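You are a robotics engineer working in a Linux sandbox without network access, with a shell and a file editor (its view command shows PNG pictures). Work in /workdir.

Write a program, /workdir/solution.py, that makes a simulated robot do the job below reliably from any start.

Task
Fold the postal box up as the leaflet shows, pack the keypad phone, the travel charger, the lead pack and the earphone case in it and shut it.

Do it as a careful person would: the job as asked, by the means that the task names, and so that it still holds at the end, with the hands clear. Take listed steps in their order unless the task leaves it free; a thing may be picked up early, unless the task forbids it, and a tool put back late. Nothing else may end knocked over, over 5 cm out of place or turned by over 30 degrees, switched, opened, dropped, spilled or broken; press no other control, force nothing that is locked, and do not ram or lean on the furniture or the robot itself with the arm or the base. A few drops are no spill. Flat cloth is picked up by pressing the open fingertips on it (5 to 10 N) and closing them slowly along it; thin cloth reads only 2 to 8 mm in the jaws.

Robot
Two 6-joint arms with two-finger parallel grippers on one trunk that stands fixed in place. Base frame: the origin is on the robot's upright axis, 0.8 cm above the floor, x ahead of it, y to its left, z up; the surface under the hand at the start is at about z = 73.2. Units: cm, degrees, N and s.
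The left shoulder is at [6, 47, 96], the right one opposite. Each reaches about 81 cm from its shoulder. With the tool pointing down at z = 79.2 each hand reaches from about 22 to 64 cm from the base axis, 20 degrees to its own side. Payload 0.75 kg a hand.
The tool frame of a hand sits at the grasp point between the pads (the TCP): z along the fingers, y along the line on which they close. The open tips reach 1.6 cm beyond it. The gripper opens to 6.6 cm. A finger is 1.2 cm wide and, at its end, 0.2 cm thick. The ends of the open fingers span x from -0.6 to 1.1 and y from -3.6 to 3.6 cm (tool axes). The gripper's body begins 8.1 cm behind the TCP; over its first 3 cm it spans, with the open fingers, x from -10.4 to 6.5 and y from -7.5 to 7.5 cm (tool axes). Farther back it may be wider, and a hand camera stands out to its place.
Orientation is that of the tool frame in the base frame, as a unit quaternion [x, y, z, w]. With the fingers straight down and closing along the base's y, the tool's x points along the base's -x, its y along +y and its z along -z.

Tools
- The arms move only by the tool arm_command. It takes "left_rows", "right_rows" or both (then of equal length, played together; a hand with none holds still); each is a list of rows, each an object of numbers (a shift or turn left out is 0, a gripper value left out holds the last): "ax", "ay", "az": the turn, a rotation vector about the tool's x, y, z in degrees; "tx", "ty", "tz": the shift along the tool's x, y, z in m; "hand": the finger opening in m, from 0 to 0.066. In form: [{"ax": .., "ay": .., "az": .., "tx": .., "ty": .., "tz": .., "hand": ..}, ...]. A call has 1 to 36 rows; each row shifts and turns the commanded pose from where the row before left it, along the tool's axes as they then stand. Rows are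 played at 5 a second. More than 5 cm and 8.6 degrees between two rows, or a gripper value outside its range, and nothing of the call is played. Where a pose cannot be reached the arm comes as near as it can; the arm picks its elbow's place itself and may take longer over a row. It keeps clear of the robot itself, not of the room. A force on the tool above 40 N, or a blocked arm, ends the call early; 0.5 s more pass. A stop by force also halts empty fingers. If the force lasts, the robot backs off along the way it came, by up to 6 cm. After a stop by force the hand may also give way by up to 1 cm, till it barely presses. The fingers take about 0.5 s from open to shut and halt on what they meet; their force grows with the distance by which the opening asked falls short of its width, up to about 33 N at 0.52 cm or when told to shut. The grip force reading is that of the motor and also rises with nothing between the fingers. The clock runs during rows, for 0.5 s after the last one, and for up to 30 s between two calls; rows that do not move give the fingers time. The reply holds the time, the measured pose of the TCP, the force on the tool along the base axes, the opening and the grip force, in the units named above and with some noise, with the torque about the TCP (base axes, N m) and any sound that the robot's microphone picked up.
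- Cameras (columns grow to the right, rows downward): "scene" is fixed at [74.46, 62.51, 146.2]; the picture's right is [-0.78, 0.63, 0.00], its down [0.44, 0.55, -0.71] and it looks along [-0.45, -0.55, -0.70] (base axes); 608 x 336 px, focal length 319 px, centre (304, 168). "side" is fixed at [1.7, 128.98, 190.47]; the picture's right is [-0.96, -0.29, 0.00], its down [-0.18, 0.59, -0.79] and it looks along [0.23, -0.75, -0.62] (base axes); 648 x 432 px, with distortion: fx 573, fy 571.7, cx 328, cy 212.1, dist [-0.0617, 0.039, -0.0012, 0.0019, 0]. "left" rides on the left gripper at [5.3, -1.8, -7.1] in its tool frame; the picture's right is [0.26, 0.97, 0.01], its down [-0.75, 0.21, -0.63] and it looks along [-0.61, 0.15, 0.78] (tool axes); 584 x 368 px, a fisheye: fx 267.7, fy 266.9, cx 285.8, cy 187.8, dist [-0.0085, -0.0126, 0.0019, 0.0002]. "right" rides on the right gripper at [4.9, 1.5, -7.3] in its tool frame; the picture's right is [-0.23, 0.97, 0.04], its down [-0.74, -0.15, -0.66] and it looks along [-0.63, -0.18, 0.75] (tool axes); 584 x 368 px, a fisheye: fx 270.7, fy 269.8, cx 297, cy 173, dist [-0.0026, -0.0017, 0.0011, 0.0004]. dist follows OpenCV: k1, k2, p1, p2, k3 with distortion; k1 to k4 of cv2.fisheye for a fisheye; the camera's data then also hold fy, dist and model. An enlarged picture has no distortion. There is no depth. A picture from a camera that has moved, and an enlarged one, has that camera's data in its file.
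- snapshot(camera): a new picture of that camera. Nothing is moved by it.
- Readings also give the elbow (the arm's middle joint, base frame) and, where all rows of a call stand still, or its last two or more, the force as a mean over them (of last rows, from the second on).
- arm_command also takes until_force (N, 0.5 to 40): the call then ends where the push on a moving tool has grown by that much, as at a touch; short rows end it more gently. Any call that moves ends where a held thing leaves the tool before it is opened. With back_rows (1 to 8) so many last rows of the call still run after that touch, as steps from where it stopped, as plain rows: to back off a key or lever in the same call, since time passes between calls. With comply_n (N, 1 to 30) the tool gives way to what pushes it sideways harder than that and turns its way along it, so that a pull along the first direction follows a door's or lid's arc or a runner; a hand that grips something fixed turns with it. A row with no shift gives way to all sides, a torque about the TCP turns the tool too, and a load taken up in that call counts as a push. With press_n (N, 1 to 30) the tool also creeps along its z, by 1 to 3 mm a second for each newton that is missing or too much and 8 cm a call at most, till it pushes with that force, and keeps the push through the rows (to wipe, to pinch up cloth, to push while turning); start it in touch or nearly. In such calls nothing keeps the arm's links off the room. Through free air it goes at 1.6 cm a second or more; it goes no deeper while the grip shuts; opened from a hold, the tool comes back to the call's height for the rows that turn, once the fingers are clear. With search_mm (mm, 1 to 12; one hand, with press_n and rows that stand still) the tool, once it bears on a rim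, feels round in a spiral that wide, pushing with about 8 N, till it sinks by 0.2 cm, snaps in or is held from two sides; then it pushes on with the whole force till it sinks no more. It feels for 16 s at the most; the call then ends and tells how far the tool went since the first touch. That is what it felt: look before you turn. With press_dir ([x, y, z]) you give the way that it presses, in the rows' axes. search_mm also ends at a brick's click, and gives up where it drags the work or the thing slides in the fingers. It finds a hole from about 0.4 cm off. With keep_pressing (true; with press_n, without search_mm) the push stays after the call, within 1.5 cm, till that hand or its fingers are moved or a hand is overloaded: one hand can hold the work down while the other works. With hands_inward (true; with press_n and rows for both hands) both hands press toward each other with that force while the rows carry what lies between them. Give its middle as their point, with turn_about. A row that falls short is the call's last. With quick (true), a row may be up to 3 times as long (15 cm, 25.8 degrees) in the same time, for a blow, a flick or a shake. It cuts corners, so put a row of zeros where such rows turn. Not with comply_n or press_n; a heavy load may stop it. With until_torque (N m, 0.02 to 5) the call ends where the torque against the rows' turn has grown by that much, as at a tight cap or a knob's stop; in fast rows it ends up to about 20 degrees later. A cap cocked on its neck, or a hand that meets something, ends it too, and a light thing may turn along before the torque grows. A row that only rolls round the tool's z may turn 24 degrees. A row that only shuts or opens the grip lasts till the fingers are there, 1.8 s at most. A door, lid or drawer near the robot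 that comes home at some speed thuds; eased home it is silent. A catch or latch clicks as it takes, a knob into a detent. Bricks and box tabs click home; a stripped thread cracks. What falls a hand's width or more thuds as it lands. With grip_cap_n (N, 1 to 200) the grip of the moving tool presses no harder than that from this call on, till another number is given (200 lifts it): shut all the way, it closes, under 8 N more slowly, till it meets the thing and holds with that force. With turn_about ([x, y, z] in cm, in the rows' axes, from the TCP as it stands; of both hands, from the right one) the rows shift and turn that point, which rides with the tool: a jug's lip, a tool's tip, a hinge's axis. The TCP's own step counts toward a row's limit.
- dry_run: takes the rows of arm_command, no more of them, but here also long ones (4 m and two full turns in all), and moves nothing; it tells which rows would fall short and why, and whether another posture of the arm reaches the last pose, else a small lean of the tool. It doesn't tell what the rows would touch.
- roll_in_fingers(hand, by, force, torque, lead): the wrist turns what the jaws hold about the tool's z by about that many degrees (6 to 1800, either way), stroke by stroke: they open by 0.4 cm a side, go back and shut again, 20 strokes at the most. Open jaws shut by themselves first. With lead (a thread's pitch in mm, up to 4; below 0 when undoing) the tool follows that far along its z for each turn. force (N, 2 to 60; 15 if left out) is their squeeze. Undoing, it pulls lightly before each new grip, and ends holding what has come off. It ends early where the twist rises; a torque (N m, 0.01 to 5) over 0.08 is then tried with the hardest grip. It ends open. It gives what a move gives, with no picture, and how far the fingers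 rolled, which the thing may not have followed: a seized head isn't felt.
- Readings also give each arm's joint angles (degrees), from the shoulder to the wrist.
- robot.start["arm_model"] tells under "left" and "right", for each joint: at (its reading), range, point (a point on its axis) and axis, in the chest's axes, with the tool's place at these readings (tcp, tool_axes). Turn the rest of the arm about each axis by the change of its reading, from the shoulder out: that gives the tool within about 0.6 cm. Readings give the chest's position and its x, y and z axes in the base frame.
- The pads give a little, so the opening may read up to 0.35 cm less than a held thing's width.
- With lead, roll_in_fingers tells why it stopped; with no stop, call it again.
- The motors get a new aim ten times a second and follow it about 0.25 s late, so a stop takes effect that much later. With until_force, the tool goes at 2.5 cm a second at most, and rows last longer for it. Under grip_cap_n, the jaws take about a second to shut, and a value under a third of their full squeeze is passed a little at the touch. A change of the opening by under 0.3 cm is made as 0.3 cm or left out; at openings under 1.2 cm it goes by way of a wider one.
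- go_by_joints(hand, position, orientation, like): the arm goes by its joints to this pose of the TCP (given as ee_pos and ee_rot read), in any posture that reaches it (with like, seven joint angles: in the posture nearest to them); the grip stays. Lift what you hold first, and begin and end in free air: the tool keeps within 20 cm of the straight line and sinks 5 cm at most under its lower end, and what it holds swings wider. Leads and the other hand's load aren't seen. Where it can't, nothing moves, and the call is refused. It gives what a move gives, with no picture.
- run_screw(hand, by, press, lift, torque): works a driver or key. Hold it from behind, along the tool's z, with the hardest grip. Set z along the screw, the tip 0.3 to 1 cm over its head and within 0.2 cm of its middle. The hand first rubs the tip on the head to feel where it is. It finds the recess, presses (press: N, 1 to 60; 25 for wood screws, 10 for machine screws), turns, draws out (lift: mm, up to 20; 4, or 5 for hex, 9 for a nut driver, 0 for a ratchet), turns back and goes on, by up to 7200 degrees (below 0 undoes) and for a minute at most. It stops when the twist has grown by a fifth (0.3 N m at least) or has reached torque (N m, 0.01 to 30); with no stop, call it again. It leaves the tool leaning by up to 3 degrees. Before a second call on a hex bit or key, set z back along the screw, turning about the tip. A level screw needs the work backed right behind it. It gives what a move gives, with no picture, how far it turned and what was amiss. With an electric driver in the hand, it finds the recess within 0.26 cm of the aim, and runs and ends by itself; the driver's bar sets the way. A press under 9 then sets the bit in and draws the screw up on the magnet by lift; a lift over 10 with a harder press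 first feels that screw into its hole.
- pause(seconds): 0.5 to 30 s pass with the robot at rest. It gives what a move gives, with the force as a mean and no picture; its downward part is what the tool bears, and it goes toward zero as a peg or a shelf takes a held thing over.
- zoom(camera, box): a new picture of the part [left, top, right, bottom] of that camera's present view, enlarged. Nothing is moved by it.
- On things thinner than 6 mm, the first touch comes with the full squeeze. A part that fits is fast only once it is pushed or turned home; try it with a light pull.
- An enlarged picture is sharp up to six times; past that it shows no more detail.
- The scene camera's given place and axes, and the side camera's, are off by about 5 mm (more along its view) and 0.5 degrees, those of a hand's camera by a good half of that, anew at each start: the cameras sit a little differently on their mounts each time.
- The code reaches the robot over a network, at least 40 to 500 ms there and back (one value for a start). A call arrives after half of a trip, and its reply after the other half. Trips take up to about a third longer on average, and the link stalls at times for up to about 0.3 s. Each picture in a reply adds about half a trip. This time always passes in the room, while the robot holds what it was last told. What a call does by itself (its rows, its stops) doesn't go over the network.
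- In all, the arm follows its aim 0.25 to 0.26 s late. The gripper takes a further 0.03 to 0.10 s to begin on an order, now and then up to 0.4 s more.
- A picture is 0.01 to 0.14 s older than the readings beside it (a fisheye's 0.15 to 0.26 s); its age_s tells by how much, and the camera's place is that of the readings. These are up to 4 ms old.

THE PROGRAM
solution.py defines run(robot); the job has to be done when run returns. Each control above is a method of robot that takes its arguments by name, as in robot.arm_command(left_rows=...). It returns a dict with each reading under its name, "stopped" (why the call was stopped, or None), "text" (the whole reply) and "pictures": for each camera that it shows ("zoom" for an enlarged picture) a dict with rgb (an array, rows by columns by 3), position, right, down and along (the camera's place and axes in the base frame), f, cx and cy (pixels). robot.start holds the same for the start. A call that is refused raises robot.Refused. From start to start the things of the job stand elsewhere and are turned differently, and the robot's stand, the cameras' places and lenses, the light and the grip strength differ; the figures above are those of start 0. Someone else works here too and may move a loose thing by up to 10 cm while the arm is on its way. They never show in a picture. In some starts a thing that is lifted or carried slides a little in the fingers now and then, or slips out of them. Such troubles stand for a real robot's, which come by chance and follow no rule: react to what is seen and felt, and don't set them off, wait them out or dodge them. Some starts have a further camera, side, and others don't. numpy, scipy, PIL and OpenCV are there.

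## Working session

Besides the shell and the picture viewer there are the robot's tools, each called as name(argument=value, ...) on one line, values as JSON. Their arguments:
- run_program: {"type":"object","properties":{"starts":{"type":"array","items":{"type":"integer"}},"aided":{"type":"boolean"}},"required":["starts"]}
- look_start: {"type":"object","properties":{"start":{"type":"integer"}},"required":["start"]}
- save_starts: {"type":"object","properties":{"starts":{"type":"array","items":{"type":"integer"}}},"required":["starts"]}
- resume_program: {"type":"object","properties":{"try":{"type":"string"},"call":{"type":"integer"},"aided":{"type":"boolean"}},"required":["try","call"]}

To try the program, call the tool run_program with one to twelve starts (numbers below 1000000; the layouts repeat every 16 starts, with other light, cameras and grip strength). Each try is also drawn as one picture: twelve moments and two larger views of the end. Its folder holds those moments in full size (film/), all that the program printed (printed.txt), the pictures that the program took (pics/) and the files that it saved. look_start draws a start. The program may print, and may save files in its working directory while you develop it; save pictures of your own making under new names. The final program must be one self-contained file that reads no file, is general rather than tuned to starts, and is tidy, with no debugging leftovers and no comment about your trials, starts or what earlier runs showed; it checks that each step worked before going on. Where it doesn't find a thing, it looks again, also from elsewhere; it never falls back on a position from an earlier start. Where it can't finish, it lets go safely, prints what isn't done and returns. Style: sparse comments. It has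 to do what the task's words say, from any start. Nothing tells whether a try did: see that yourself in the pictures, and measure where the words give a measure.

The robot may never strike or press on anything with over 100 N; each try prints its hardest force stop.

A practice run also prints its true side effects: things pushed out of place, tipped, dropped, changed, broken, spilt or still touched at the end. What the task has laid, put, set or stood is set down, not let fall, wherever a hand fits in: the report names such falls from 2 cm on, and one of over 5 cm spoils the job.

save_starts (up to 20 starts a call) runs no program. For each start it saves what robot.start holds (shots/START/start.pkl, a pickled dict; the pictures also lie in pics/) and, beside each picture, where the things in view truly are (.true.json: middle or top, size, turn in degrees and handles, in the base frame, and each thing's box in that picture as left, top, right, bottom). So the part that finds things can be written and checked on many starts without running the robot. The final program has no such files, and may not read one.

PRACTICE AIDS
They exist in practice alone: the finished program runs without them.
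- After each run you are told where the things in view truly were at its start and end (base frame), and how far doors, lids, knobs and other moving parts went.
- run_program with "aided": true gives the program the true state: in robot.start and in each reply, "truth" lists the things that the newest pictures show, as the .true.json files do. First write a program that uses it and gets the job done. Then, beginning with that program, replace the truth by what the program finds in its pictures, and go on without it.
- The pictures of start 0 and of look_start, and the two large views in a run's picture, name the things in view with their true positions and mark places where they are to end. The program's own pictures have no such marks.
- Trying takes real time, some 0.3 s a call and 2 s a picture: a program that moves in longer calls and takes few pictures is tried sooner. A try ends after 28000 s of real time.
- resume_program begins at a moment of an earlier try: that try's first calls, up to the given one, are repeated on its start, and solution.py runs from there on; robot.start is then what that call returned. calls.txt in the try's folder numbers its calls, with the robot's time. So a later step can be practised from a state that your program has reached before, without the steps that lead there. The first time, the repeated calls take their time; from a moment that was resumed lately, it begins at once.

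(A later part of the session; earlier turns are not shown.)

```bash
cd /workdir && cat src/a_base.py src/b_kin.py src/c_box.py src/c_item.py
```

```text
import re
from collections import namedtuple
from contextlib import suppress
from itertools import product
from types import SimpleNamespace

import cv2
import numpy as np
from scipy.spatial.transform import Rotation

X, Y, Z = np.eye(3)
SIDES = ('left', 'right')
DOWN = np.diag([-1.0, 1, -1])


def vec(*parts):
    return np.stack(np.broadcast_arrays(*parts), -1).astype(float)


def norm(v):
    return np.linalg.norm(v, axis=-1)


def unit(v):
    return v / (norm(v)[..., None] + 1e-12)


def rot(axis, deg):
    x, y, z = axis
    K = np.array([[0, -z, y], [z, 0, -x], [-y, x, 0]], float)
    a = np.radians(deg)[..., None, None]
    return np.eye(3) + np.sin(a) * K + (1 - np.cos(a)) * (K @ K)


def rotvec(R):
    return Rotation.from_matrix(R).as_rotvec()


def pose(R=np.eye(3), p=(0, 0, 0)):
    T = np.zeros(np.broadcast_shapes(np.shape(R)[:-2], np.shape(p)[:-1]) + (4, 4))
    T[..., :3, :3], T[..., :3, 3], T[..., 3, 3] = R, p, 1
    return T


def shift(x=0, y=0, z=0):
    return pose(p=vec(x, y, z))


def turn(axis, deg):
    return pose(rot(axis, deg))


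def twist(v):
    return pose(Rotation.from_rotvec(np.array(v[..., 3:6])).as_matrix(), v[..., :3])


def inv(T):
    R = T[..., :3, :3].swapaxes(-1, -2)
    return pose(R, -(R @ T[..., :3, 3:])[..., 0])


def apply(T, pts):
    pts = np.asarray(pts, float)
    return pts @ T[..., :3, :3].swapaxes(-1, -2) + (T[..., None, :3, 3] if pts.ndim > 1 else T[..., :3, 3])


def blend(A, B, t):
    part = cv2.Rodrigues(t * rotvec(A[:3, :3].T @ B[:3, :3]))[0]
    return pose(A[:3, :3] @ part, A[:3, 3] + t * (B[:3, 3] - A[:3, 3]))


def gap(A, B):
    return norm(B[:3, 3] - A[:3, 3]), np.degrees(norm(rotvec(A[:3, :3].T @ B[:3, :3])))


def heading(T):
    return np.degrees(np.arctan2(T[..., 1, 0], T[..., 0, 0]))


def sin(deg):
    return np.sin(np.radians(deg))


def cos(deg):
    return np.cos(np.radians(deg))


def short_of(value, least):
    return np.maximum(least - value, 0)


def block(xs, ys, zs):
    return np.array([(x, y, z) for x in xs for y in ys for z in zs], float)


def rectangle(x0, x1, y0, y1):
    return np.array([(x0, y0), (x1, y0), (x1, y1), (x0, y1)], float)


def prism(outline, low, high):
    """A convex solid as its bounding planes, from an anticlockwise outline."""
    along = np.roll(outline, -1, 0) - outline
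    out = unit(vec(along[:, 1], -along[:, 0], 0))
    planes = [[*n, -n[:2] @ p] for n, p in zip(out, outline)] + [[0, 0, 1, -high], [0, 0, -1, low]]
    return np.array(planes + planes[-1:] * (10 - len(planes)))


def distance(solids, pts):
    if not len(solids):
        return np.full(pts.shape[:-1], 99.0)
    planes = np.asarray(solids, np.float32).swapaxes(0, 1)
    flat = np.ones((4, pts[..., 0].size), np.float32)
    flat[:3] = pts.reshape(-1, 3).T
    return (planes.reshape(-1, 4) @ flat).reshape(10, len(solids), -1).max(0).min(0).reshape(pts.shape[:-1])


def blocked(solids, eye, rays, far):
    """Whether rays from a point run into a solid within their lengths."""
    planes = np.asarray(solids, np.float32).swapaxes(0, 1)
    rate = planes[..., :3] @ rays.T.astype(np.float32) + np.float32(1e-9)
    at = -(planes @ np.float32([*eye, 1]))[..., None] / rate
    return (np.where(rate < 0, at, 0).max(0) < np.where(rate > 0, at, far).min(0).clip(None, far)).any(0)


def clumps(pts, cell):
    """The hulls of the groups that points on a plane form."""
    if not len(pts):
        return []
    cells = tuple(np.int32((pts - pts.min(0)) / cell).T)
    grid = np.zeros(np.max(cells, 1) + 1, np.uint8)
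    grid[cells] = 1
    count, labels = cv2.connectedComponents(cv2.dilate(grid, np.ones((2, 2), np.uint8)))
    return [cv2.convexHull(np.float32(pts[labels[cells] == label]))[:, 0] for label in range(1, count)]


def spaced_on(outline, count):
    ring = np.vstack([outline, outline[:1]])
    way = np.r_[0, np.cumsum(norm(np.diff(ring, axis=0)))]
    return vec(*(np.interp(np.arange(count) / count, way / way[-1], column) for column in ring.T))


def enclosing(outline, z):
    """The smallest rectangle round an outline: its place, length and width."""
    middle, sides, angle = cv2.minAreaRect(outline)
    return shift(*middle, z) @ turn(Z, angle + 90 * (sides[1] > sides[0])), max(sides), min(sides)


class Failed(Exception):
    pass


class View:
    """A picture with its camera's lens and pose."""

    def __init__(self, pic):
        self.rgb = np.ascontiguousarray(pic['rgb'])
        self.h, self.w = self.rgb.shape[:2]
        axes = np.array([pic['right'], pic['down'], pic['along']], float).T
        self.T = pose(Rotation.from_matrix(axes).as_matrix(), pic['position'])
        self.f = np.array([pic['f'], pic.get('fy', pic['f'])], float)
        self.c = np.array([pic['cx'], pic['cy']], float) - 0.5
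        self.model = pic.get('model')
        self.dist = np.array(pic.get('dist', np.zeros(5)), float)

    def pixels(self, pts, T=None):
        q = apply(inv(self.T if T is None else T), pts)
        k = self.dist
        if self.model == 'fisheye':
            r = np.hypot(q[..., 0], q[..., 1]) + 1e-9
            a = np.minimum(np.arctan2(r, q[..., 2]), 1.6)
            s = a * a
            m = q[..., :2] * (a * (1 + s * (k[0] + s * (k[1] + s * (k[2] + s * k[3])))) / r)[..., None]
        else:
            m = q[..., :2] / np.maximum(q[..., 2:], 1e-3)
            x, y = np.clip(m[..., 0], -1.2, 1.2), np.clip(m[..., 1], -1.2, 1.2)
            s = x * x + y * y
            m = m * (1 + s * (k[0] + s * (k[1] + s * k[4])))[..., None] + np.stack(
                [2 * k[2] * x * y + k[3] * (s + 2 * x * x), k[2] * (s + 2 * y * y) + 2 * k[3] * x * y], -1)
        return m * self.f + self.c

    def rays(self, px, T=None):
        m = (np.asarray(px, float) - self.c) / self.f
        k = self.dist
        if self.model == 'fisheye':
            r = np.linalg.norm(m, axis=-1) + 1e-9
            a = r.copy()
            for _ in range(8):
                s = np.minimum(a * a, 2.5)
                a = r / (1 + s * (k[0] + s * (k[1] + s * (k[2] + s * k[3]))))
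            d = np.concatenate([m * (np.sin(a) / r)[..., None], np.cos(a)[..., None]], -1)
        else:
            m = cv2.undistortPoints(m.reshape(-1, 1, 2), np.eye(3), k).reshape(m.shape)
            d = np.concatenate([m, np.ones_like(m[..., :1])], -1)
            d /= np.linalg.norm(d, axis=-1, keepdims=True)
        return d @ (self.T if T is None else T)[:3, :3].T

    def on_plane(self, px, z):
        d = self.rays(px)
        return self.T[:3, 3] + d * ((z - self.T[2, 3]) / np.minimum(d[..., 2:], -1e-3))

    def inside(self, px, margin=2):
        return ((px >= margin) & (px <= np.array([self.w, self.h]) - 1 - margin)).all(-1)


def sample(image, px):
    grid = np.float32(px).reshape(len(px), -1, 2)
    return cv2.remap(image, grid, None, cv2.INTER_LINEAR).reshape(px.shape[:-1] + image.shape[2:])

class Kinematics:
    """Six joints with a spherical wrist, built from the robot's own model."""

    def __init__(self, start, side):
        m = start['arm_model'][side]
        used = [i for i, r in enumerate(m['range']) if r[1] > r[0]]
        chest = pose(np.array(start['chest axes'], float).T, start['chest position'])
        self.limits = np.array(m['range'], float)[used]
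        self.axis = np.array([unit(chest[:3, :3] @ m['axis'][i]) for i in used])
        self.point = apply(chest, np.array(m['point'])[used])
        self.tool = chest @ pose(Rotation.from_matrix(np.array(m['tool_axes']).T).as_matrix(), m['tcp'])
        self.tool, self.axis, self.point = self.chain(-np.array(m['at'])[used])
        self.shoulder = self.point[1]
        self.wrist = apply(inv(self.tool), self.point[4])

    def chain(self, q):
        R, t = np.eye(3), np.zeros(np.shape(q)[:-1] + (3,))
        axes, points = [], []
        for i, (a, p) in enumerate(zip(self.axis, self.point)):
            points.append(R @ p + t)
            R = R @ rot(a, q[..., i])
            axes.append(R @ a)
            t = points[-1] - R @ p
        return pose(R, t) @ self.tool, np.stack(axes, -2), np.stack(points, -2)

    def forward(self, q):
        return self.chain(q)[0]

    def jacobian(self, q):
        T, axes, points = self.chain(q)
        return np.concatenate([np.cross(axes, T[..., None, :3, 3] - points), axes], -1)

    def inverse(self, T):
        """Joint angles for poses; beyond reach the elbow's angle turns negative."""
        d = apply(T, self.wrist) - self.shoulder
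        upper, fore = self.point[2] - self.point[1], self.point[4] - self.point[2]
        a, b, c = norm(upper), norm(fore), norm(d)
        rise = np.arcsin(d[..., 2] / c)
        over = np.maximum(c - a - b, 0) / a
        up = rise + np.arccos(np.clip((a * a + c * c - b * b) / (2 * a * c), -1, 1)) - over
        down = rise - np.arccos(np.clip((b * b + c * c - a * a) / (2 * b * c), -1, 1)) + over
        q = np.zeros(np.shape(c) + (6,))
        q[..., 0] = np.degrees(np.arctan2(d[..., 1], d[..., 0])) * np.sign(self.axis[0, 2])
        q[..., 1] = np.degrees(np.arctan2(upper[2], upper[0]) - up)
        q[..., 2] = np.degrees(np.arctan2(fore[2], fore[0]) - down) - q[..., 1]
        frame = self.tool[:3, :3].T @ np.array([np.cross(self.axis[4], self.axis[3]), self.axis[4], self.axis[3]]).T
        W = frame.T @ (inv(self.forward(q)) @ T)[..., :3, :3] @ frame
        sign = np.sign(self.axis[5] @ self.axis[3])
        q[..., 3:] = np.degrees(vec(np.arctan2(W[..., 1, 2], W[..., 0, 2]), np.arccos(np.clip(W[..., 2, 2], -1, 1)),
                                    sign * np.arctan2(W[..., 2, 1], -W[..., 2, 0])))
        return q


# The blank's die cut, flat: x across it, y from the front wall to the lid, z up from the card's middle.
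HALF = 0.14
SIDE_X, WALL_Y, EAR_Y, RIM_Y, INNER_Y, WING_X, FLAP_Y = 11.14, 8.67, 8.32, 13.55, 14.25, 10.69, 29.86


def mirrored(points):
    return points + [(-x, y) for x, y in points[::-1]]


def die_cut():
    """Panels by name: parent, a point of the crease, the way the panel extends from it, outline."""
    cut = {
        'base': (None, (0, 0), Y, mirrored([(SIDE_X, -WALL_Y), (SIDE_X, WALL_Y)])),
        'front': ('base', (0, -WALL_Y), -Y, mirrored([(11.3, -RIM_Y), (11.3, -WALL_Y)])),
        'rim': ('front', (0, -RIM_Y), -Y, mirrored([(10.9, -INNER_Y), (10.9, -RIM_Y)])),
        'inner': ('rim', (0, -INNER_Y), -Y, mirrored([(10.57, -18.77), (10.9, -INNER_Y)])),
        'back': ('base', (0, WALL_Y), Y, mirrored([(SIDE_X, WALL_Y), (SIDE_X, RIM_Y)])),
        'lid': ('back', (0, RIM_Y), Y, mirrored([(WING_X, RIM_Y), (WING_X, FLAP_Y)])),
        'flap': ('lid', (0, FLAP_Y), Y, mirrored([(10.28, FLAP_Y), (9.04, 34.06)])),
    }
    for s, tag in ((1, '+'), (-1, '-')):
        half = {
            'side': ('base', (s * SIDE_X, 0), s * X,
                     [(SIDE_X, -EAR_Y), (16.05, -EAR_Y), (16.05, EAR_Y), (SIDE_X, EAR_Y)]),
            'front ear': ('side' + tag, (0, -EAR_Y), -Y,
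                          [(11.48, -14.16), (14.86, -14.16), (15.88, -12.14), (15.88, -EAR_Y), (11.48, -EAR_Y)]),
            'back ear': ('side' + tag, (0, EAR_Y), Y,
                         [(11.48, EAR_Y), (15.88, EAR_Y), (15.88, 12.14), (14.86, 14.14), (11.48, 14.14)]),
            'wing': ('lid', (s * WING_X, 0), s * X,
                     [(WING_X, 14.3), (11.5, 14.6), (12.4, 15.1), (13.2, 15.95), (14.1, 17.4), (14.82, 18.86),
                      (14.82, 27.77), (WING_X, 29.33)]),
        }
        for name, (parent, crease, way, outline) in half.items():
            cut[name + tag] = (parent, crease, way, [(s * x, y) for x, y in outline][::s])
    return {name: (parent, np.array([*crease, 0.0]), way, np.array(outline))
            for name, (parent, crease, way, outline) in cut.items()}


PANELS = die_cut()


def panel_poses(angles):
    poses = {}
    for name, (parent, crease, way, _) in PANELS.items():
        R = rot((way[1], -way[0], 0), angles[name])
        poses[name] = poses.get(parent, np.eye(4)) @ pose(R, crease - R @ crease)
    return poses


def lineage(name):
    return {name} | lineage(PANELS[name][0]) if name else set()


def stacked(poses):
    return np.stack(np.broadcast_arrays(*poses.values()), -3)


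def outside_by(outline, pts):
    """How far points lie outside a convex anticlockwise outline (below zero: inside)."""
    along = np.roll(outline, -1, 0) - outline
    out = np.c_[along[:, 1], -along[:, 0]] / np.linalg.norm(along, axis=1)[:, None]
    return (pts[..., :2] @ out.T - (out * outline).sum(1)).max(-1)


def edge_samples(step=0.6):
    """Points on the panels' edges: panel, place, direction, whether it is cut there and shows its dark flutes."""
    rows = []
    for index, (_, _, _, outline) in enumerate(PANELS.values()):
        for a, b in zip(outline, np.roll(outline, -1, 0)):
            way, count = unit(vec(*(b - a), 0)), int(round(norm(b - a) / step))
            for t in (np.arange(count) + 0.5) / count:
                p = vec(*(a + t * (b - a)), 0)
                cut = min(outside_by(panel[3], p + 0.05 * np.cross(way, Z)) for panel in PANELS.values()) > 0
                rows.append((index, p, way, cut, cut and abs(way[1]) > 0.7))
    return SimpleNamespace(**dict(zip(('panel', 'point', 'way', 'cut', 'fluted'), map(np.array, zip(*rows)))))


def face_samples():
    grid = block(np.arange(-15.5, 16), np.arange(-18.5, 34), [0])[::3]
    inside = np.array([outside_by(panel[3], grid) < 0 for panel in PANELS.values()])
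    return SimpleNamespace(panel=inside.argmax(0)[inside.any(0)], point=grid[inside.any(0)])


def carried(frames, points):
    return (frames[..., :3, :3] @ points[..., None])[..., 0] + frames[..., :3, 3]


EDGES, FACES = edge_samples(), face_samples()
SLABS = {name: prism(panel[3], -HALF, HALF) for name, panel in PANELS.items()}
LENGTH = {name: float(((outline - crease[:2]) @ way[:2]).max()) for name, (_, crease, way, outline) in PANELS.items()}
WIDTH = {name: float(np.ptp(outline @ np.cross(way, Z)[:2])) for name, (_, _, way, outline) in PANELS.items()}


class Box:
    """Where the box lies and how far each crease is folded."""

    def __init__(self, place):
        self.place = place
        self.angles = dict.fromkeys(PANELS, 0.0)

    def panels(self, bent=None):
        return panel_poses({**self.angles, **(bent or {})})

    def crease(self, name, bent=None):
        """A crease's frame: x along it from its middle, y where the flat panel points, z to its inside."""
        parent, point, way, outline = PANELS[name]
        along = np.cross(way, Z)
        span = (outline - point[:2]) @ along[:2]
        return self.panels(bent)[parent] @ pose(np.array([along, way, Z]).T, point + along * (span.max() + span.min()) / 2)

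    def solids(self, bent=None, lift=np.eye(4)):
        poses = self.panels(bent)
        return [slab @ inv(lift @ poses[name]) for name, slab in SLABS.items()]

    def outline(self, bent=None):
        poses, cut = self.panels(bent), np.flatnonzero(EDGES.cut)[::6]
        corners = [apply(poses[name], vec(*PANELS[name][3].T, 0)) for name in SLABS]
        return np.vstack(corners + [carried(stacked(poses)[EDGES.panel[cut]], EDGES.point[cut])])

    def points(self):
        frames = stacked(self.panels())
        return np.vstack([carried(frames[EDGES.panel], EDGES.point)[::4], carried(frames[FACES.panel], FACES.point)[::4]])


# Rough length, width and height, and the colour that marks each thing.
ITEMS = {
    'keypad phone': ((11.2, 4.85, 1.65), lambda r, g, b, pale: r > 1.12 * g + np.maximum(g - b, 0) + 6),
    'lead pack': ((9.5, 4.5, 2.0), lambda r, g, b, pale: g > 1.1 * np.maximum(r, b) + 5),
    'earphone case': ((5.65, 5.05, 2.05), lambda r, g, b, pale: (b - r > np.minimum(0.65 * r + 6, 30)) & (b - g > np.minimum(0.3 * g, 17))),
    'travel charger': ((5.8, 3.65, 2.1), lambda r, g, b, pale: (pale > 0.5) & (g < 0.58 * (r + b))),
}


class Item:
    """A thing to be packed; its place is the middle of its underside, with x along it."""

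    def __init__(self, name, place, size):
        self.name, self.place, self.size = name, place, np.array(size)
        self.on_edge = size[2] > 3

    def outline(self, margin=0.0):
        long, wide = self.size[:2] / 2 + margin
        return rectangle(-long, long, -wide, wide)

    def corners(self, margin):
        return apply(self.place, vec(*self.outline(margin).T, self.size[2]))

    @property
    def solid(self):
        return prism(self.outline(), -5, self.size[2]) @ inv(self.place)
```

```bash
cd /workdir && cat src/d_arm.py src/e_rig.py src/f_sight.py
```

```text
TIP_Z, WIDE = 1.65, 6.6
FINGER_CUTS = np.array([(TIP_Z, -0.22, 0.78, 0.0, 0.17), (-3.0, -2.0, 1.85, 0.48, 2.25), (-4.8, -2.7, 2.8, 0.66, 2.7),
                        (-7.2, -2.0, 2.0, 0.75, 2.75)])


def finger_points():
    rows = []
    for z in (TIP_Z, 0.9, 0.1, -0.9, -1.9, -3.0, -4.0, -4.8, -6.0, -7.2):
        x0, x1, y0, y1 = (np.interp(-z, -FINGER_CUTS[:, 0], column) for column in FINGER_CUTS.T[1:])
        rows.append(block((x0, x1), (y0, y1), [z]))
    return np.vstack(rows)


FINGER = finger_points()
HOUSINGS = [block((-1.85, 1.85), np.linspace(-7.5, 7.5, 7), (-7.2, -10)),
            block((-11, -8, -5, -2), (-2.7, 0, 2.7), (-9.5, -14)),
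            block((3.5, 6.5), (-3.3, 0, 3.3), (-7, -9.5)),
            block((-3.5, 3.5), (-3.5, 3.5), (-11, -14, -17, -20, -23))]
HAND_BALLS = np.array([(0, y, -8.6, 2.3) for y in (-6, -3, 0, 3, 6)] + [(-8.3, 0, -11.8, 3.7), (-4, 0, -11.8, 3.5),
                      (4.7, 0, -8.3, 3.0), (0, 0, -12, 4.2), (0, 0, -16, 4.2)])
FINGER_BALLS = np.array([(0.3, 0.3, 0.9, 0.9), (0.1, 0.9, -1.3, 1.6), (0, 1.6, -4.5, 2.6)])


def fingers(opening):
    one = FINGER + (0, opening / 2, 0)
    return [one, one * (1, -1, 1)]


def wrench(force, lever=np.zeros(3)):
    return np.concatenate(np.broadcast_arrays(force, np.cross(lever, force)), -1)


class Arm:
    """One arm: maps between its readings and the true tool pose, and makes up for its soft joints."""

    FRICTION = np.array([0.25, 0.58, 0.3, 0.15, 0.08, 0.33])
    STIFFNESS = np.array([43, 265, 227, 10, 37, 10.4]) * 100
    MOST_GIVE = 5.8
    SPREAD = np.repeat((0.4, 0.006, 0.7, 2.0, 0.35, 0.005), 3)
    EASY = np.array([(-40, 115), (-45, 62), (34, 150), (-120, 120), (16, 112), (-163, 163)], float)

    def __init__(self, start, side):
        self.side, self.sign = side, 1 if side == 'left' else -1
        self.kin = Kinematics(start, side)
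        self.errors, self.gains = np.zeros(18), np.ones(3)
        self.read(start)
        self.picture = start['pictures'][side]
        self.camera = inv(self.reading) @ View(self.picture).T
        self.asked = self.opening
        self.engaged, self.load, self.drift = False, None, 0
        self.restart()

    def read(self, reply):
        self.reading = pose(Rotation.from_quat(reply[self.side + '_ee_rot']).as_matrix(), reply[self.side + '_ee_pos'])
        self.q = self.kin.inverse(self.reading)
        self.opening, self.posture = reply[self.side + '_grip_width'], reply[self.side + '_joint angles']
        self.force = np.array(reply.get(self.side + '_mean force', reply[self.side + '_force']))

    def restart(self):
        self.command, self.aim = self.reading, self.q
        self.push = self.way = self.strain = self.bias = np.zeros(6)

    def mount(self, errors=None):
        errors = self.errors if errors is None else errors
        return pose(p=self.kin.shoulder) @ twist(errors) @ pose(p=-self.kin.shoulder)

    def true_pose(self, q, errors=None):
        errors = self.errors if errors is None else errors
        return self.mount(errors) @ self.kin.forward(q + errors[..., 6:12])

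    def camera_pose(self, q, errors=None):
        errors = self.errors if errors is None else errors
        return self.true_pose(q, errors) @ self.camera @ twist(errors[..., 12:])

    def joints(self, T):
        return self.kin.inverse(inv(self.mount()) @ T) - self.errors[6:12]

    @property
    def pose(self):
        return self.true_pose(self.q)

    @property
    def goal(self):
        return self.true_pose(self.aim)

    def awkward(self, q):
        return 0.15 * (short_of(q, self.EASY[:, 0]) + short_of(self.EASY[:, 1], q)).sum(-1)

    def balls(self, q, opening):
        T, _, joints = self.kin.chain(q + self.errors[6:12])
        one = FINGER_BALLS + (0, opening / 2, 0, 0)
        hand = np.vstack([one, one * (1, -1, 1, 1), HAND_BALLS])
        t = np.linspace(0, 1, 7)[:, None]
        links = [joints[..., a:a + 1, :] * (1 - t) + joints[..., b:b + 1, :] * t for a, b in ((4, 2), (2, 1))]
        centres = np.concatenate([apply(T, hand[:, :3])] + links, -2)
        return apply(self.mount(), centres), np.r_[hand[:, 3], [4.0] * 7, [5.5] * 7]

    def give(self, q, push):
        """How far the joints, and the tool with them, yield under a push."""
        J = self.kin.jacobian(q)
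        strain = (J * push[..., None, :]).sum(-1) / self.STIFFNESS
        return np.degrees(strain), norm((J[..., :3] * strain[..., None]).sum(-2))

    def digs_in(self, way):
        """Whether a tip that sticks on the table bears down the harder as it is led that way."""
        J = self.kin.jacobian(self.aim) @ wrench(np.eye(3), TIP_Z * self.goal[:3, 2]).T
        return np.linalg.solve(J.T / self.STIFFNESS @ J, way)[2] < 0

    def order(self, q, push, opening):
        """The pose to command so that the joints come to q against their friction and a push."""
        strain, far = self.give(q, push)
        strain = strain * self.MOST_GIVE / max(far, self.MOST_GIVE)
        self.way = np.clip(self.way + (q - self.aim) / 0.08 + (strain - self.strain) / 0.4, -1, 1)
        self.aim, self.push, self.strain = q, push, strain
        if opening is not None:
            self.asked = opening = min(max(float(opening), 0.0), WIDE)
        low, high = self.kin.limits.T
        return self.kin.forward(np.clip(q + strain + self.way * self.FRICTION + self.bias, low + 0.7, high - 0.7)), opening

    def divided(self, orders):
        here, pieces = self.command, []
        for there, opening in orders:
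            far, wide = gap(here, there)
            count = int(max(far / 4.6, wide / 8.2)) + 1
            pieces += [(blend(here, there, i / count), None) for i in range(1, count)] + [(there, opening)]
            here = there
        return pieces

    def rows(self, orders, count):
        rows = []
        for there, opening in orders[:count]:
            step, self.command = inv(self.command) @ there, there
            values = [*step[:3, 3] / 100, *np.degrees(rotvec(step[:3, :3]))] + ([] if opening is None else [round(opening / 100, 5)])
            rows.append(dict(zip(('tx', 'ty', 'tz', 'ax', 'ay', 'az', 'hand'), map(float, values))))
        return rows + [{'tx': 0.0}] * (count - len(rows))


PLATFORM = prism(rectangle(-40, 17, -90, 90), 77.5, 83.3)


class Rig:
    """Both arms, what stands around them, and the moves that they can make."""

    def __init__(self, robot):
        self.robot = robot
        self.arms = [Arm(robot.start, side) for side in SIDES]
        self.reply = robot.start
        self.random = np.random.default_rng(1)
        self.box = None
        self.table = 74.0
        self.top = rectangle(30, 60, -50, 50)
        self.fixtures, self.walls = [], []
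        self.items, self.packed = {}, set()
        self.heard, self.baffled = '', False

    def other(self, arm):
        return self.arms[1 - self.arms.index(arm)]

    def send(self, tracks, rest=0, **options):
        """Plays each arm's list of (joints, push, opening)."""
        orders = {arm: [arm.order(*step) for step in track + track[-1:] * rest] for arm, track in tracks.items()}
        while any(orders.values()):
            orders = {arm: arm.divided(order) for arm, order in orders.items()}
            count = min(max(map(len, orders.values())), 36)
            self.reply = self.robot.arm_command(**{arm.side + '_rows': arm.rows(order, count) for arm, order in orders.items()},
                                                **options)
            lines, stop = self.reply['text'].split('\n'), self.reply['stopped']
            self.heard += ''.join(line for line in lines if 'click' in line)
            for arm in self.arms:
                arm.read(self.reply)
                short = stop or any('short by' in line and line.startswith(arm.side) for line in lines)
                arm.drift += 1 if short else 0.002 * (arm in orders)
            if stop and 'left the tool' in stop and not any(arm.load for arm in self.arms):
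                # A wall that folds away from a finger counts as lost, too.
                count = int(re.search(r'\d+|$', stop)[0] or count)
                for arm in self.arms:
                    orders[arm], arm.command = orders.get(arm, [])[count:] or [(arm.command, arm.asked)], arm.reading
                continue
            if stop:
                for arm in self.arms:
                    arm.restart()
                raise Failed(stop)
            orders = {arm: order[count:] for arm, order in orders.items()}

    def track(self, arm, poses, push=None, opening=None, step=1.5, angle=5.0):
        """Straight pieces through the poses; push and opening are one value or one for each pose."""
        poses = np.reshape(poses, (-1, 4, 4))
        pushes = np.broadcast_to(arm.push if push is None else push, (len(poses), 6))
        openings = np.broadcast_to(opening, len(poses))
        here, load, track = arm.goal, arm.push, []
        for there, new, width in zip(poses, pushes, openings):
            far, wide = gap(here, there)
            count = int(max(far / step, wide / angle, np.abs(arm.give(arm.aim, new - load)[0]).max() / 1.5)) + 1
            for t in np.arange(1, count + 1) / count:
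                track.append((arm.joints(blend(here, there, t)), load + t * (new - load), width))
            here, load = there, new
        return track

    def move(self, arm, poses, push=None, opening=None, step=1.5, angle=5.0, **options):
        self.send({arm: self.track(arm, poses, push, opening, step, angle)}, **options)

    def jaws(self, arm, opening, rest=1, **options):
        self.send({arm: [(arm.aim, arm.push, opening)]}, rest, **options)

    def settle(self, arm, within=0.12, tries=2):
        for _ in range(tries):
            far, wide = gap(arm.pose, arm.goal)
            if far < within and wide < 4 * within:
                break
            miss = np.clip(arm.aim - arm.q, -1.5, 1.5)
            arm.bias, arm.way = arm.bias + 0.65 * miss, np.clip(arm.way + miss / 0.15, -1, 1)
            self.send({arm: [(arm.aim, arm.push, None)]})

    def things(self, but=None):
        return [item.solid for item in self.items.values() if item is not but]

    def scenery(self):
        return self.fixtures + [PLATFORM] + self.box.solids(None, self.box.place)

    def hand_cost(self, arm, T, opening, panels, frame=np.eye(4), room=-0.15, but=None):
        """How far a hand's pose is from easy reach and free room; the fingers may come within room."""
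        q = arm.joints(T)
        shape = np.vstack(fingers(opening) + HOUSINGS)
        margin = np.clip(room + 0.2 * (-0.5 - shape[:, 2]), room, max(room, 1.0))
        pts = apply(T, shape)
        low = pts[..., 2].reshape(-1, len(shape)).min(0) < self.table + 13
        cost = arm.awkward(q) + short_of(pts[..., 2] - self.table, margin).max(-1)
        cost += short_of(distance([PLATFORM], pts[..., low, :]), 1.8).max(-1, initial=0)
        cost += short_of(distance(self.things(but), pts[..., low, :]), 0.6).max(-1, initial=0)
        cost += short_of(distance(self.fixtures + self.walls, pts), 1.8).max(-1)
        cost += 2 * short_of(distance(panels, apply(inv(frame) @ T, shape)), margin).max(-1)
        return cost, q

    @staticmethod
    def crowding(first, second):
        apart = norm(first[0][..., :, None, :] - second[0][..., None, :, :]) - first[1][:, None] - second[1]
        return short_of(apart, 2.0).max((-1, -2))

    def search(self, cost_of, ranges, rounds=22, size=48, hint=None):
        """The cheapest values by differential evolution; a range is (low, liked, high) or a pair of choices."""
        low, liked, high = (np.array([r[i] for r in ranges.values()], float) for i in (0, -2, -1))
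        free = np.array([len(r) == 3 for r in ranges.values()])
        draw = self.random

        def rated(batch):
            batch = np.where(free, np.clip(batch, low, high), np.where(abs(batch - low) < abs(batch - high), low, high))
            fault = cost_of(SimpleNamespace(**dict(zip(ranges, batch.T))))
            return np.c_[fault + 0.5 * (free * ((batch - liked) / (high - low)) ** 2).sum(1), fault, batch]

        anywhere = draw.uniform(low, high, (4 * size, len(low)))
        batch = np.where(free, liked + (anywhere - liked) * draw.uniform(0.2, 1, (4 * size, 1)), anywhere)
        batch[0] = [getattr(hint, name, value) for name, value in zip(ranges, liked)]
        kept = rated(batch)
        kept = kept[np.argsort(kept[:, 0])[:size]]
        for _ in range(rounds):
            own = kept[:, 2:]
            good, first, second = (own[draw.integers(0, count, size)] for count in (size // 6, size, size))
            mixed = own + draw.uniform(0.4, 0.9, (size, 1)) * (good - own + first - second)
            tried = rated(np.where(draw.random(own.shape) < 0.8, mixed, own))
            kept = np.where(tried[:, :1] < kept[:, :1], tried, kept)
            kept = kept[np.argsort(kept[:, 0])]
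        return SimpleNamespace(**dict(zip(ranges, kept[0, 2:])), fault=kept[0, 1], score=kept[0, 0])

    def route_cost(self, arm, corners, opening):
        """The hand trails and cuts corners, so it needs more room the farther it is from the route's ends."""
        t = np.linspace(0, 1, 11)[:, None]
        q = np.concatenate([a[..., None, :] * (1 - t) + b[..., None, :] * t for a, b in zip(corners, corners[1:])], -2)
        T, other = arm.true_pose(q), self.other(arm)
        away = np.minimum(*(norm((T - T[..., [end], :, :])[..., :3, 3]) for end in (0, -1)))
        pts = apply(T, np.vstack([finger[::3] for finger in fingers(opening)] + HOUSINGS))
        room = np.minimum(distance(self.scenery() + self.things() + self.walls, pts), pts[..., 2] - self.table).min(-1)
        crowding = self.crowding(arm.balls(q, opening), other.balls(other.aim, other.opening))
        return (short_of(room, np.minimum(1.2 + 0.3 * away, 4.5)) ** 2 / 4 + crowding).sum(-1)

    def route(self, arm, goal, opening):
        """The corners of a way in joint angles, and how far it is from free."""
        way, fault = [goal], self.route_cost(arm, np.linspace(arm.aim, goal, 4), opening)
        bends = np.array([(0.3, 0, 0, 6), (0.7, 0, 0, 6)])
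        for spread in np.linspace(1, 0.4, 9):
            if fault < 0.05:
                break
            tried = bends[:, None] + spread * self.random.normal(0, (0.2, 6, 7, 6), (2, 24, 4))
            T = pose(p=tried[..., 1:]) @ arm.true_pose(arm.aim + tried[..., :1].clip(0, 1) * (goal - arm.aim))
            corners = np.array(np.broadcast_arrays(arm.aim, *arm.joints(T), goal))
            faults = self.route_cost(arm, corners, opening) + 100 * arm.awkward(corners[1:3]).sum(0)
            best = np.argmin(faults + 0.002 * norm(np.diff(corners, axis=0)).sum(0))
            if faults[best] < 0.95 * fault:
                way, fault, bends = list(corners[1:, best]), faults[best], tried[:, best]
        return way, fault

    def realign(self, arm):
        """The robot's commanded pose drifts from the one reckoned here, most where a row falls short; this sets it anew."""
        with suppress(self.robot.Refused):
            arm.read(self.robot.go_by_joints(hand=arm.side, position=arm.reading[:3, 3].tolist(), like=arm.posture,
                                             orientation=Rotation.from_matrix(arm.reading[:3, :3]).as_quat().tolist()))
            arm.restart()
            arm.drift = 0

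    def travel(self, arm, T, opening=None, rest=0):
        """Goes through free air to a pose."""
        goal, width, other = arm.joints(T), arm.opening if opening is None else opening, self.other(arm)
        if arm.drift >= 1 and not other.engaged:
            self.realign(arm)
        corners, fault = self.route(arm, goal, width)
        if fault > 0.3 and not other.engaged and gap(other.goal, self.home(other))[0] > 2 and gap(T, self.home(arm))[0] > 2:
            self.park(other)
            corners, fault = self.route(arm, goal, width)
        track = []
        for a, b in zip([arm.aim] + corners, corners):
            poses = arm.kin.forward(np.linspace(a, b, 9))
            far, wide = np.max([gap(A, B) for A, B in zip(poses, poses[1:])], 0) * 8
            count = int(max(far / 4.0, wide / 7.5, np.abs(b - a).max() / 10)) + 2
            steps = np.minimum(np.minimum(np.arange(count), np.arange(count)[::-1]) + 1, 2)
            track += [(a + (b - a) * t, np.zeros(6), opening) for t in np.cumsum(steps) / steps.sum()]
        self.send({arm: track}, rest)

    def home(self, arm):
        return pose(rot(Z, -30 * arm.sign) @ DOWN, (32, 36 * arm.sign, 95))

    def park(self, arm):
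        self.travel(arm, self.home(arm), WIDE, rest=1)


CARD_TINT = np.array([1.19, 1.0, 0.7])


class Stand:
    """A camera that is fixed in the room."""

    SPREAD = np.array([0.5, 0.5, 1.0, 0.009, 0.009, 0.009])

    def __init__(self, start, side):
        self.side, self.view = side, View(start['pictures'][side])
        self.errors, self.gains = np.zeros(6), np.ones(3)

    def camera_pose(self, q, errors):
        return self.view.T @ twist(errors)


class Sight(View):
    """A picture, with where the arms were in it."""

    def __init__(self, pic, camera, arms, opening=None):
        super().__init__(pic)
        self.camera, self.q = camera, None
        self.open = np.zeros((self.h, self.w), np.float32)
        self.open[3:-3, 3:-3] = 1
        balls = [np.c_[arm.balls(arm.q, arm.opening)][-13 * (arm is camera):] for arm in arms]
        self.balls = np.vstack(balls) + (0, 0, 0, 0.6)
        if camera in arms:
            self.q = camera.kin.inverse(self.T @ inv(camera.camera))
            cv2.circle(self.open, (self.w // 2, self.h // 2), int(0.485 * self.w) + 100, 0, 200)
            for finger in fingers(opening or camera.opening):
                outline = cv2.convexHull(np.int32(self.pixels(finger, camera.camera @ twist(camera.errors[12:]))))
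                cv2.fillConvexPoly(self.open, outline, 0)
                cv2.polylines(self.open, [outline], True, 0, 24)
        self.develop()

    def develop(self):
        self.T = self.camera.camera_pose(self.q, self.camera.errors)
        self.colour = cv2.GaussianBlur(np.float32(self.rgb * self.camera.gains), (0, 0), 0.7)
        red, green, blue = cv2.split(cv2.GaussianBlur(self.colour, (0, 0), 1.0))
        self.card = np.clip(20 * (red - blue) / (red + green + blue + 30) - 1.1, 0, 1) * (red < 1.7 * green) * (red > green)
        self.tone = self.colour[..., 0] - 0.5 * self.colour[..., 2]
        self.pale = np.float32(self.colour.min(2) > min(20 + 1.7 * np.percentile(green[self.open > 0], 15), 150)) * (1 - self.card)

    def softened(self, mask, size, at):
        return cv2.GaussianBlur(mask * self.open, (0, 0), size * self.f[0] / norm(self.T[:3, 3] - at))

    def sees(self, pts, solids):
        eye = self.T[:3, 3]
        rays, far = unit(pts - eye), norm(pts - eye)
        centres = self.balls[:, :3] - eye
        along = np.clip(rays @ centres.T, 0, far[:, None])
        behind_arm = (norm(centres) ** 2 - along * (2 * rays @ centres.T - along) < self.balls[:, 3] ** 2).any(1)
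        return (sample(self.open, self.pixels(pts)) > 0.99) & ~behind_arm & ~blocked(solids, eye, rays, far - 0.45)

    def edges(self, box, others, reach, bent=None, chosen=slice(None)):
        """Seeks the card's outline and its dark cut edges within reach of where they should be."""
        index = np.arange(len(EDGES.panel))[chosen]
        frames, eye = (box.place @ stacked(box.panels(bent)))[EDGES.panel[index]], self.T[:3, 3]
        pts, normal, fluted = carried(frames, EDGES.point[index]), frames[:, :3, 2], EDGES.fluted[index]
        way = carried(frames, EDGES.point[index] + EDGES.way[index]) - pts
        ray, out = unit(pts - eye), np.cross(way, normal)
        across = unit(np.cross(way, ray))
        face, band = -(ray * normal).sum(1), -(ray * out).sum(1)
        across *= np.where((across * out).sum(1) < 0, -1, 1)[:, None]
        lift = HALF * np.sign(face) * np.where(band < 0, 1, fluted - 1.0)
        scale, slabs = self.f[0] / norm(pts - eye), box.solids(bent, box.place)
        beyond = pts + across * np.maximum(0.45, 3.5 / scale)[:, None]
        outline = ~blocked(slabs, eye, unit(beyond - eye), 999)
        width = 2 * HALF * abs((across * normal).sum(1)) * scale * (band > 0)
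        raised = EDGES.cut[index] & (pts[:, 2] > box.place[2, 3] + 1.2)
        due = (outline | raised | fluted & (width > 0.8)) & self.sees(pts + normal * HALF * np.sign(face)[:, None], slabs + others)
        if not due.any():
            return None
        index, lift, pts, normal, way, across, scale, outline, width = (
            a[due] for a in (index, lift, pts, normal, way, across, scale, outline, width))
        pts = pts + normal * lift[:, None]
        px = self.pixels(pts)
        tangent, outward = self.pixels(pts + 0.2 * way) - px, unit(self.pixels(pts + 0.1 * across) - px)[:, None]
        steps = np.linspace(-1, 1, 31)
        span = np.maximum(reach * scale, 2.5)[:, None, None] * outward
        line, side = px[:, None] + span * steps[:, None], (1.5 + width / 2)[:, None, None] * outward
        inner, middle, outer = (sum(sample(self.tone, line + k * side + t * tangent[:, None]) for t in (-1, 0, 1)) for k in (-1, 0, 1))
        within, without = (sample(self.card, line + k * (side + 2 * outward)) for k in (-1, 1))
        strength = np.where(outline[:, None], abs(inner - outer), 1.3 * (abs(inner - middle) + abs(outer - middle))) / (inner.max(1)[:, None] + 30)
        rows, peaks = np.arange(len(px)), (strength >= np.roll(strength, 1, 1)) & (strength > np.roll(strength, -1, 1))
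        merit = strength * peaks * within * np.where(outline[:, None], 1 - 0.7 * without, without) * (1 - 0.5 * steps ** 2)
        best = merit[:, 1:-1].argmax(1) + 1
        before, top, after = (strength[rows, best + k] for k in (-1, 0, 1))
        step = steps[best] + np.clip((after - before) / np.maximum(2 * top - before - after, 1e-6), -1, 1) / 30
        spot = px + span[:, 0] * step[:, None]
        plane = unit(np.cross(self.rays(spot, np.eye(4)), self.rays(spot + unit(tangent), np.eye(4))))
        return SimpleNamespace(sight=self, panel=EDGES.panel[index], point=EDGES.point[index] + lift[:, None] * Z, plane=plane,
                               found=merit[rows, best] > 0.14, due=np.where(outline, 0.5, 0.3),
                               blur=np.hypot(0.6 / scale, 0.03 + reach / 8), px=px)

    def shows(self, item):
        """Whether the thing's colour, or a glare, is where its top should be."""
        marked = ITEMS[item.name][1](*cv2.split(self.colour), self.pale) | (self.pale > 0.5)
        return sample(np.float32(marked), self.pixels(spaced_on(item.corners(-1), 12))).mean() > 0.7

    def spot(self, name, on_edge, level, top, solids):
        """Whole patches of a thing's colour and size, each with a weight."""
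        size, marks = np.take(ITEMS[name][0], (0, 2, 1) if on_edge else (0, 1, 2)), ITEMS[name][1]
        eye, hulls, found = self.T[:3, 3], [], []
        for pale in (self.pale, self.pale * (self.colour.min(2) > 135)):
            px = np.argwhere(marks(*cv2.split(self.colour), pale) & (self.open > 0))[:, ::-1]
            pts = self.on_plane(np.vstack([px, (0, 0)]), level)
            hulls += clumps(pts[outside_by(top, pts) < 1, :2], 0.5)
        for hull in hulls:
            raised = np.float32(hull + (eye[:2] - hull) * 0.85 * size[2] / (eye[2] - level))
            area, foot = cv2.intersectConvexConvex(hull, raised) if len(hull) > 3 else (0, None)
            if area > 0.5 * size[0] * size[1]:
                place, length, width = enclosing(foot, level)
                misfit = max(abs(length / size[0] - 1), abs(width / size[1] - 1))
                around = vec(*spaced_on(raised + 0.3 * unit(raised - raised.mean(0)), 32).T, level + 0.85 * size[2])
                if misfit < 0.27 + 0.2 * on_edge and area > 0.7 * length * width and self.sees(around, solids).mean() > 0.87:
                    weight = self.f[0] * (eye[2] - level) ** 4 / norm(eye - place[:3, 3]) ** 5 / max(misfit, 0.15)
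                    found.append((weight, Item(name, place, (length, width, size[2]))))
        return found
```

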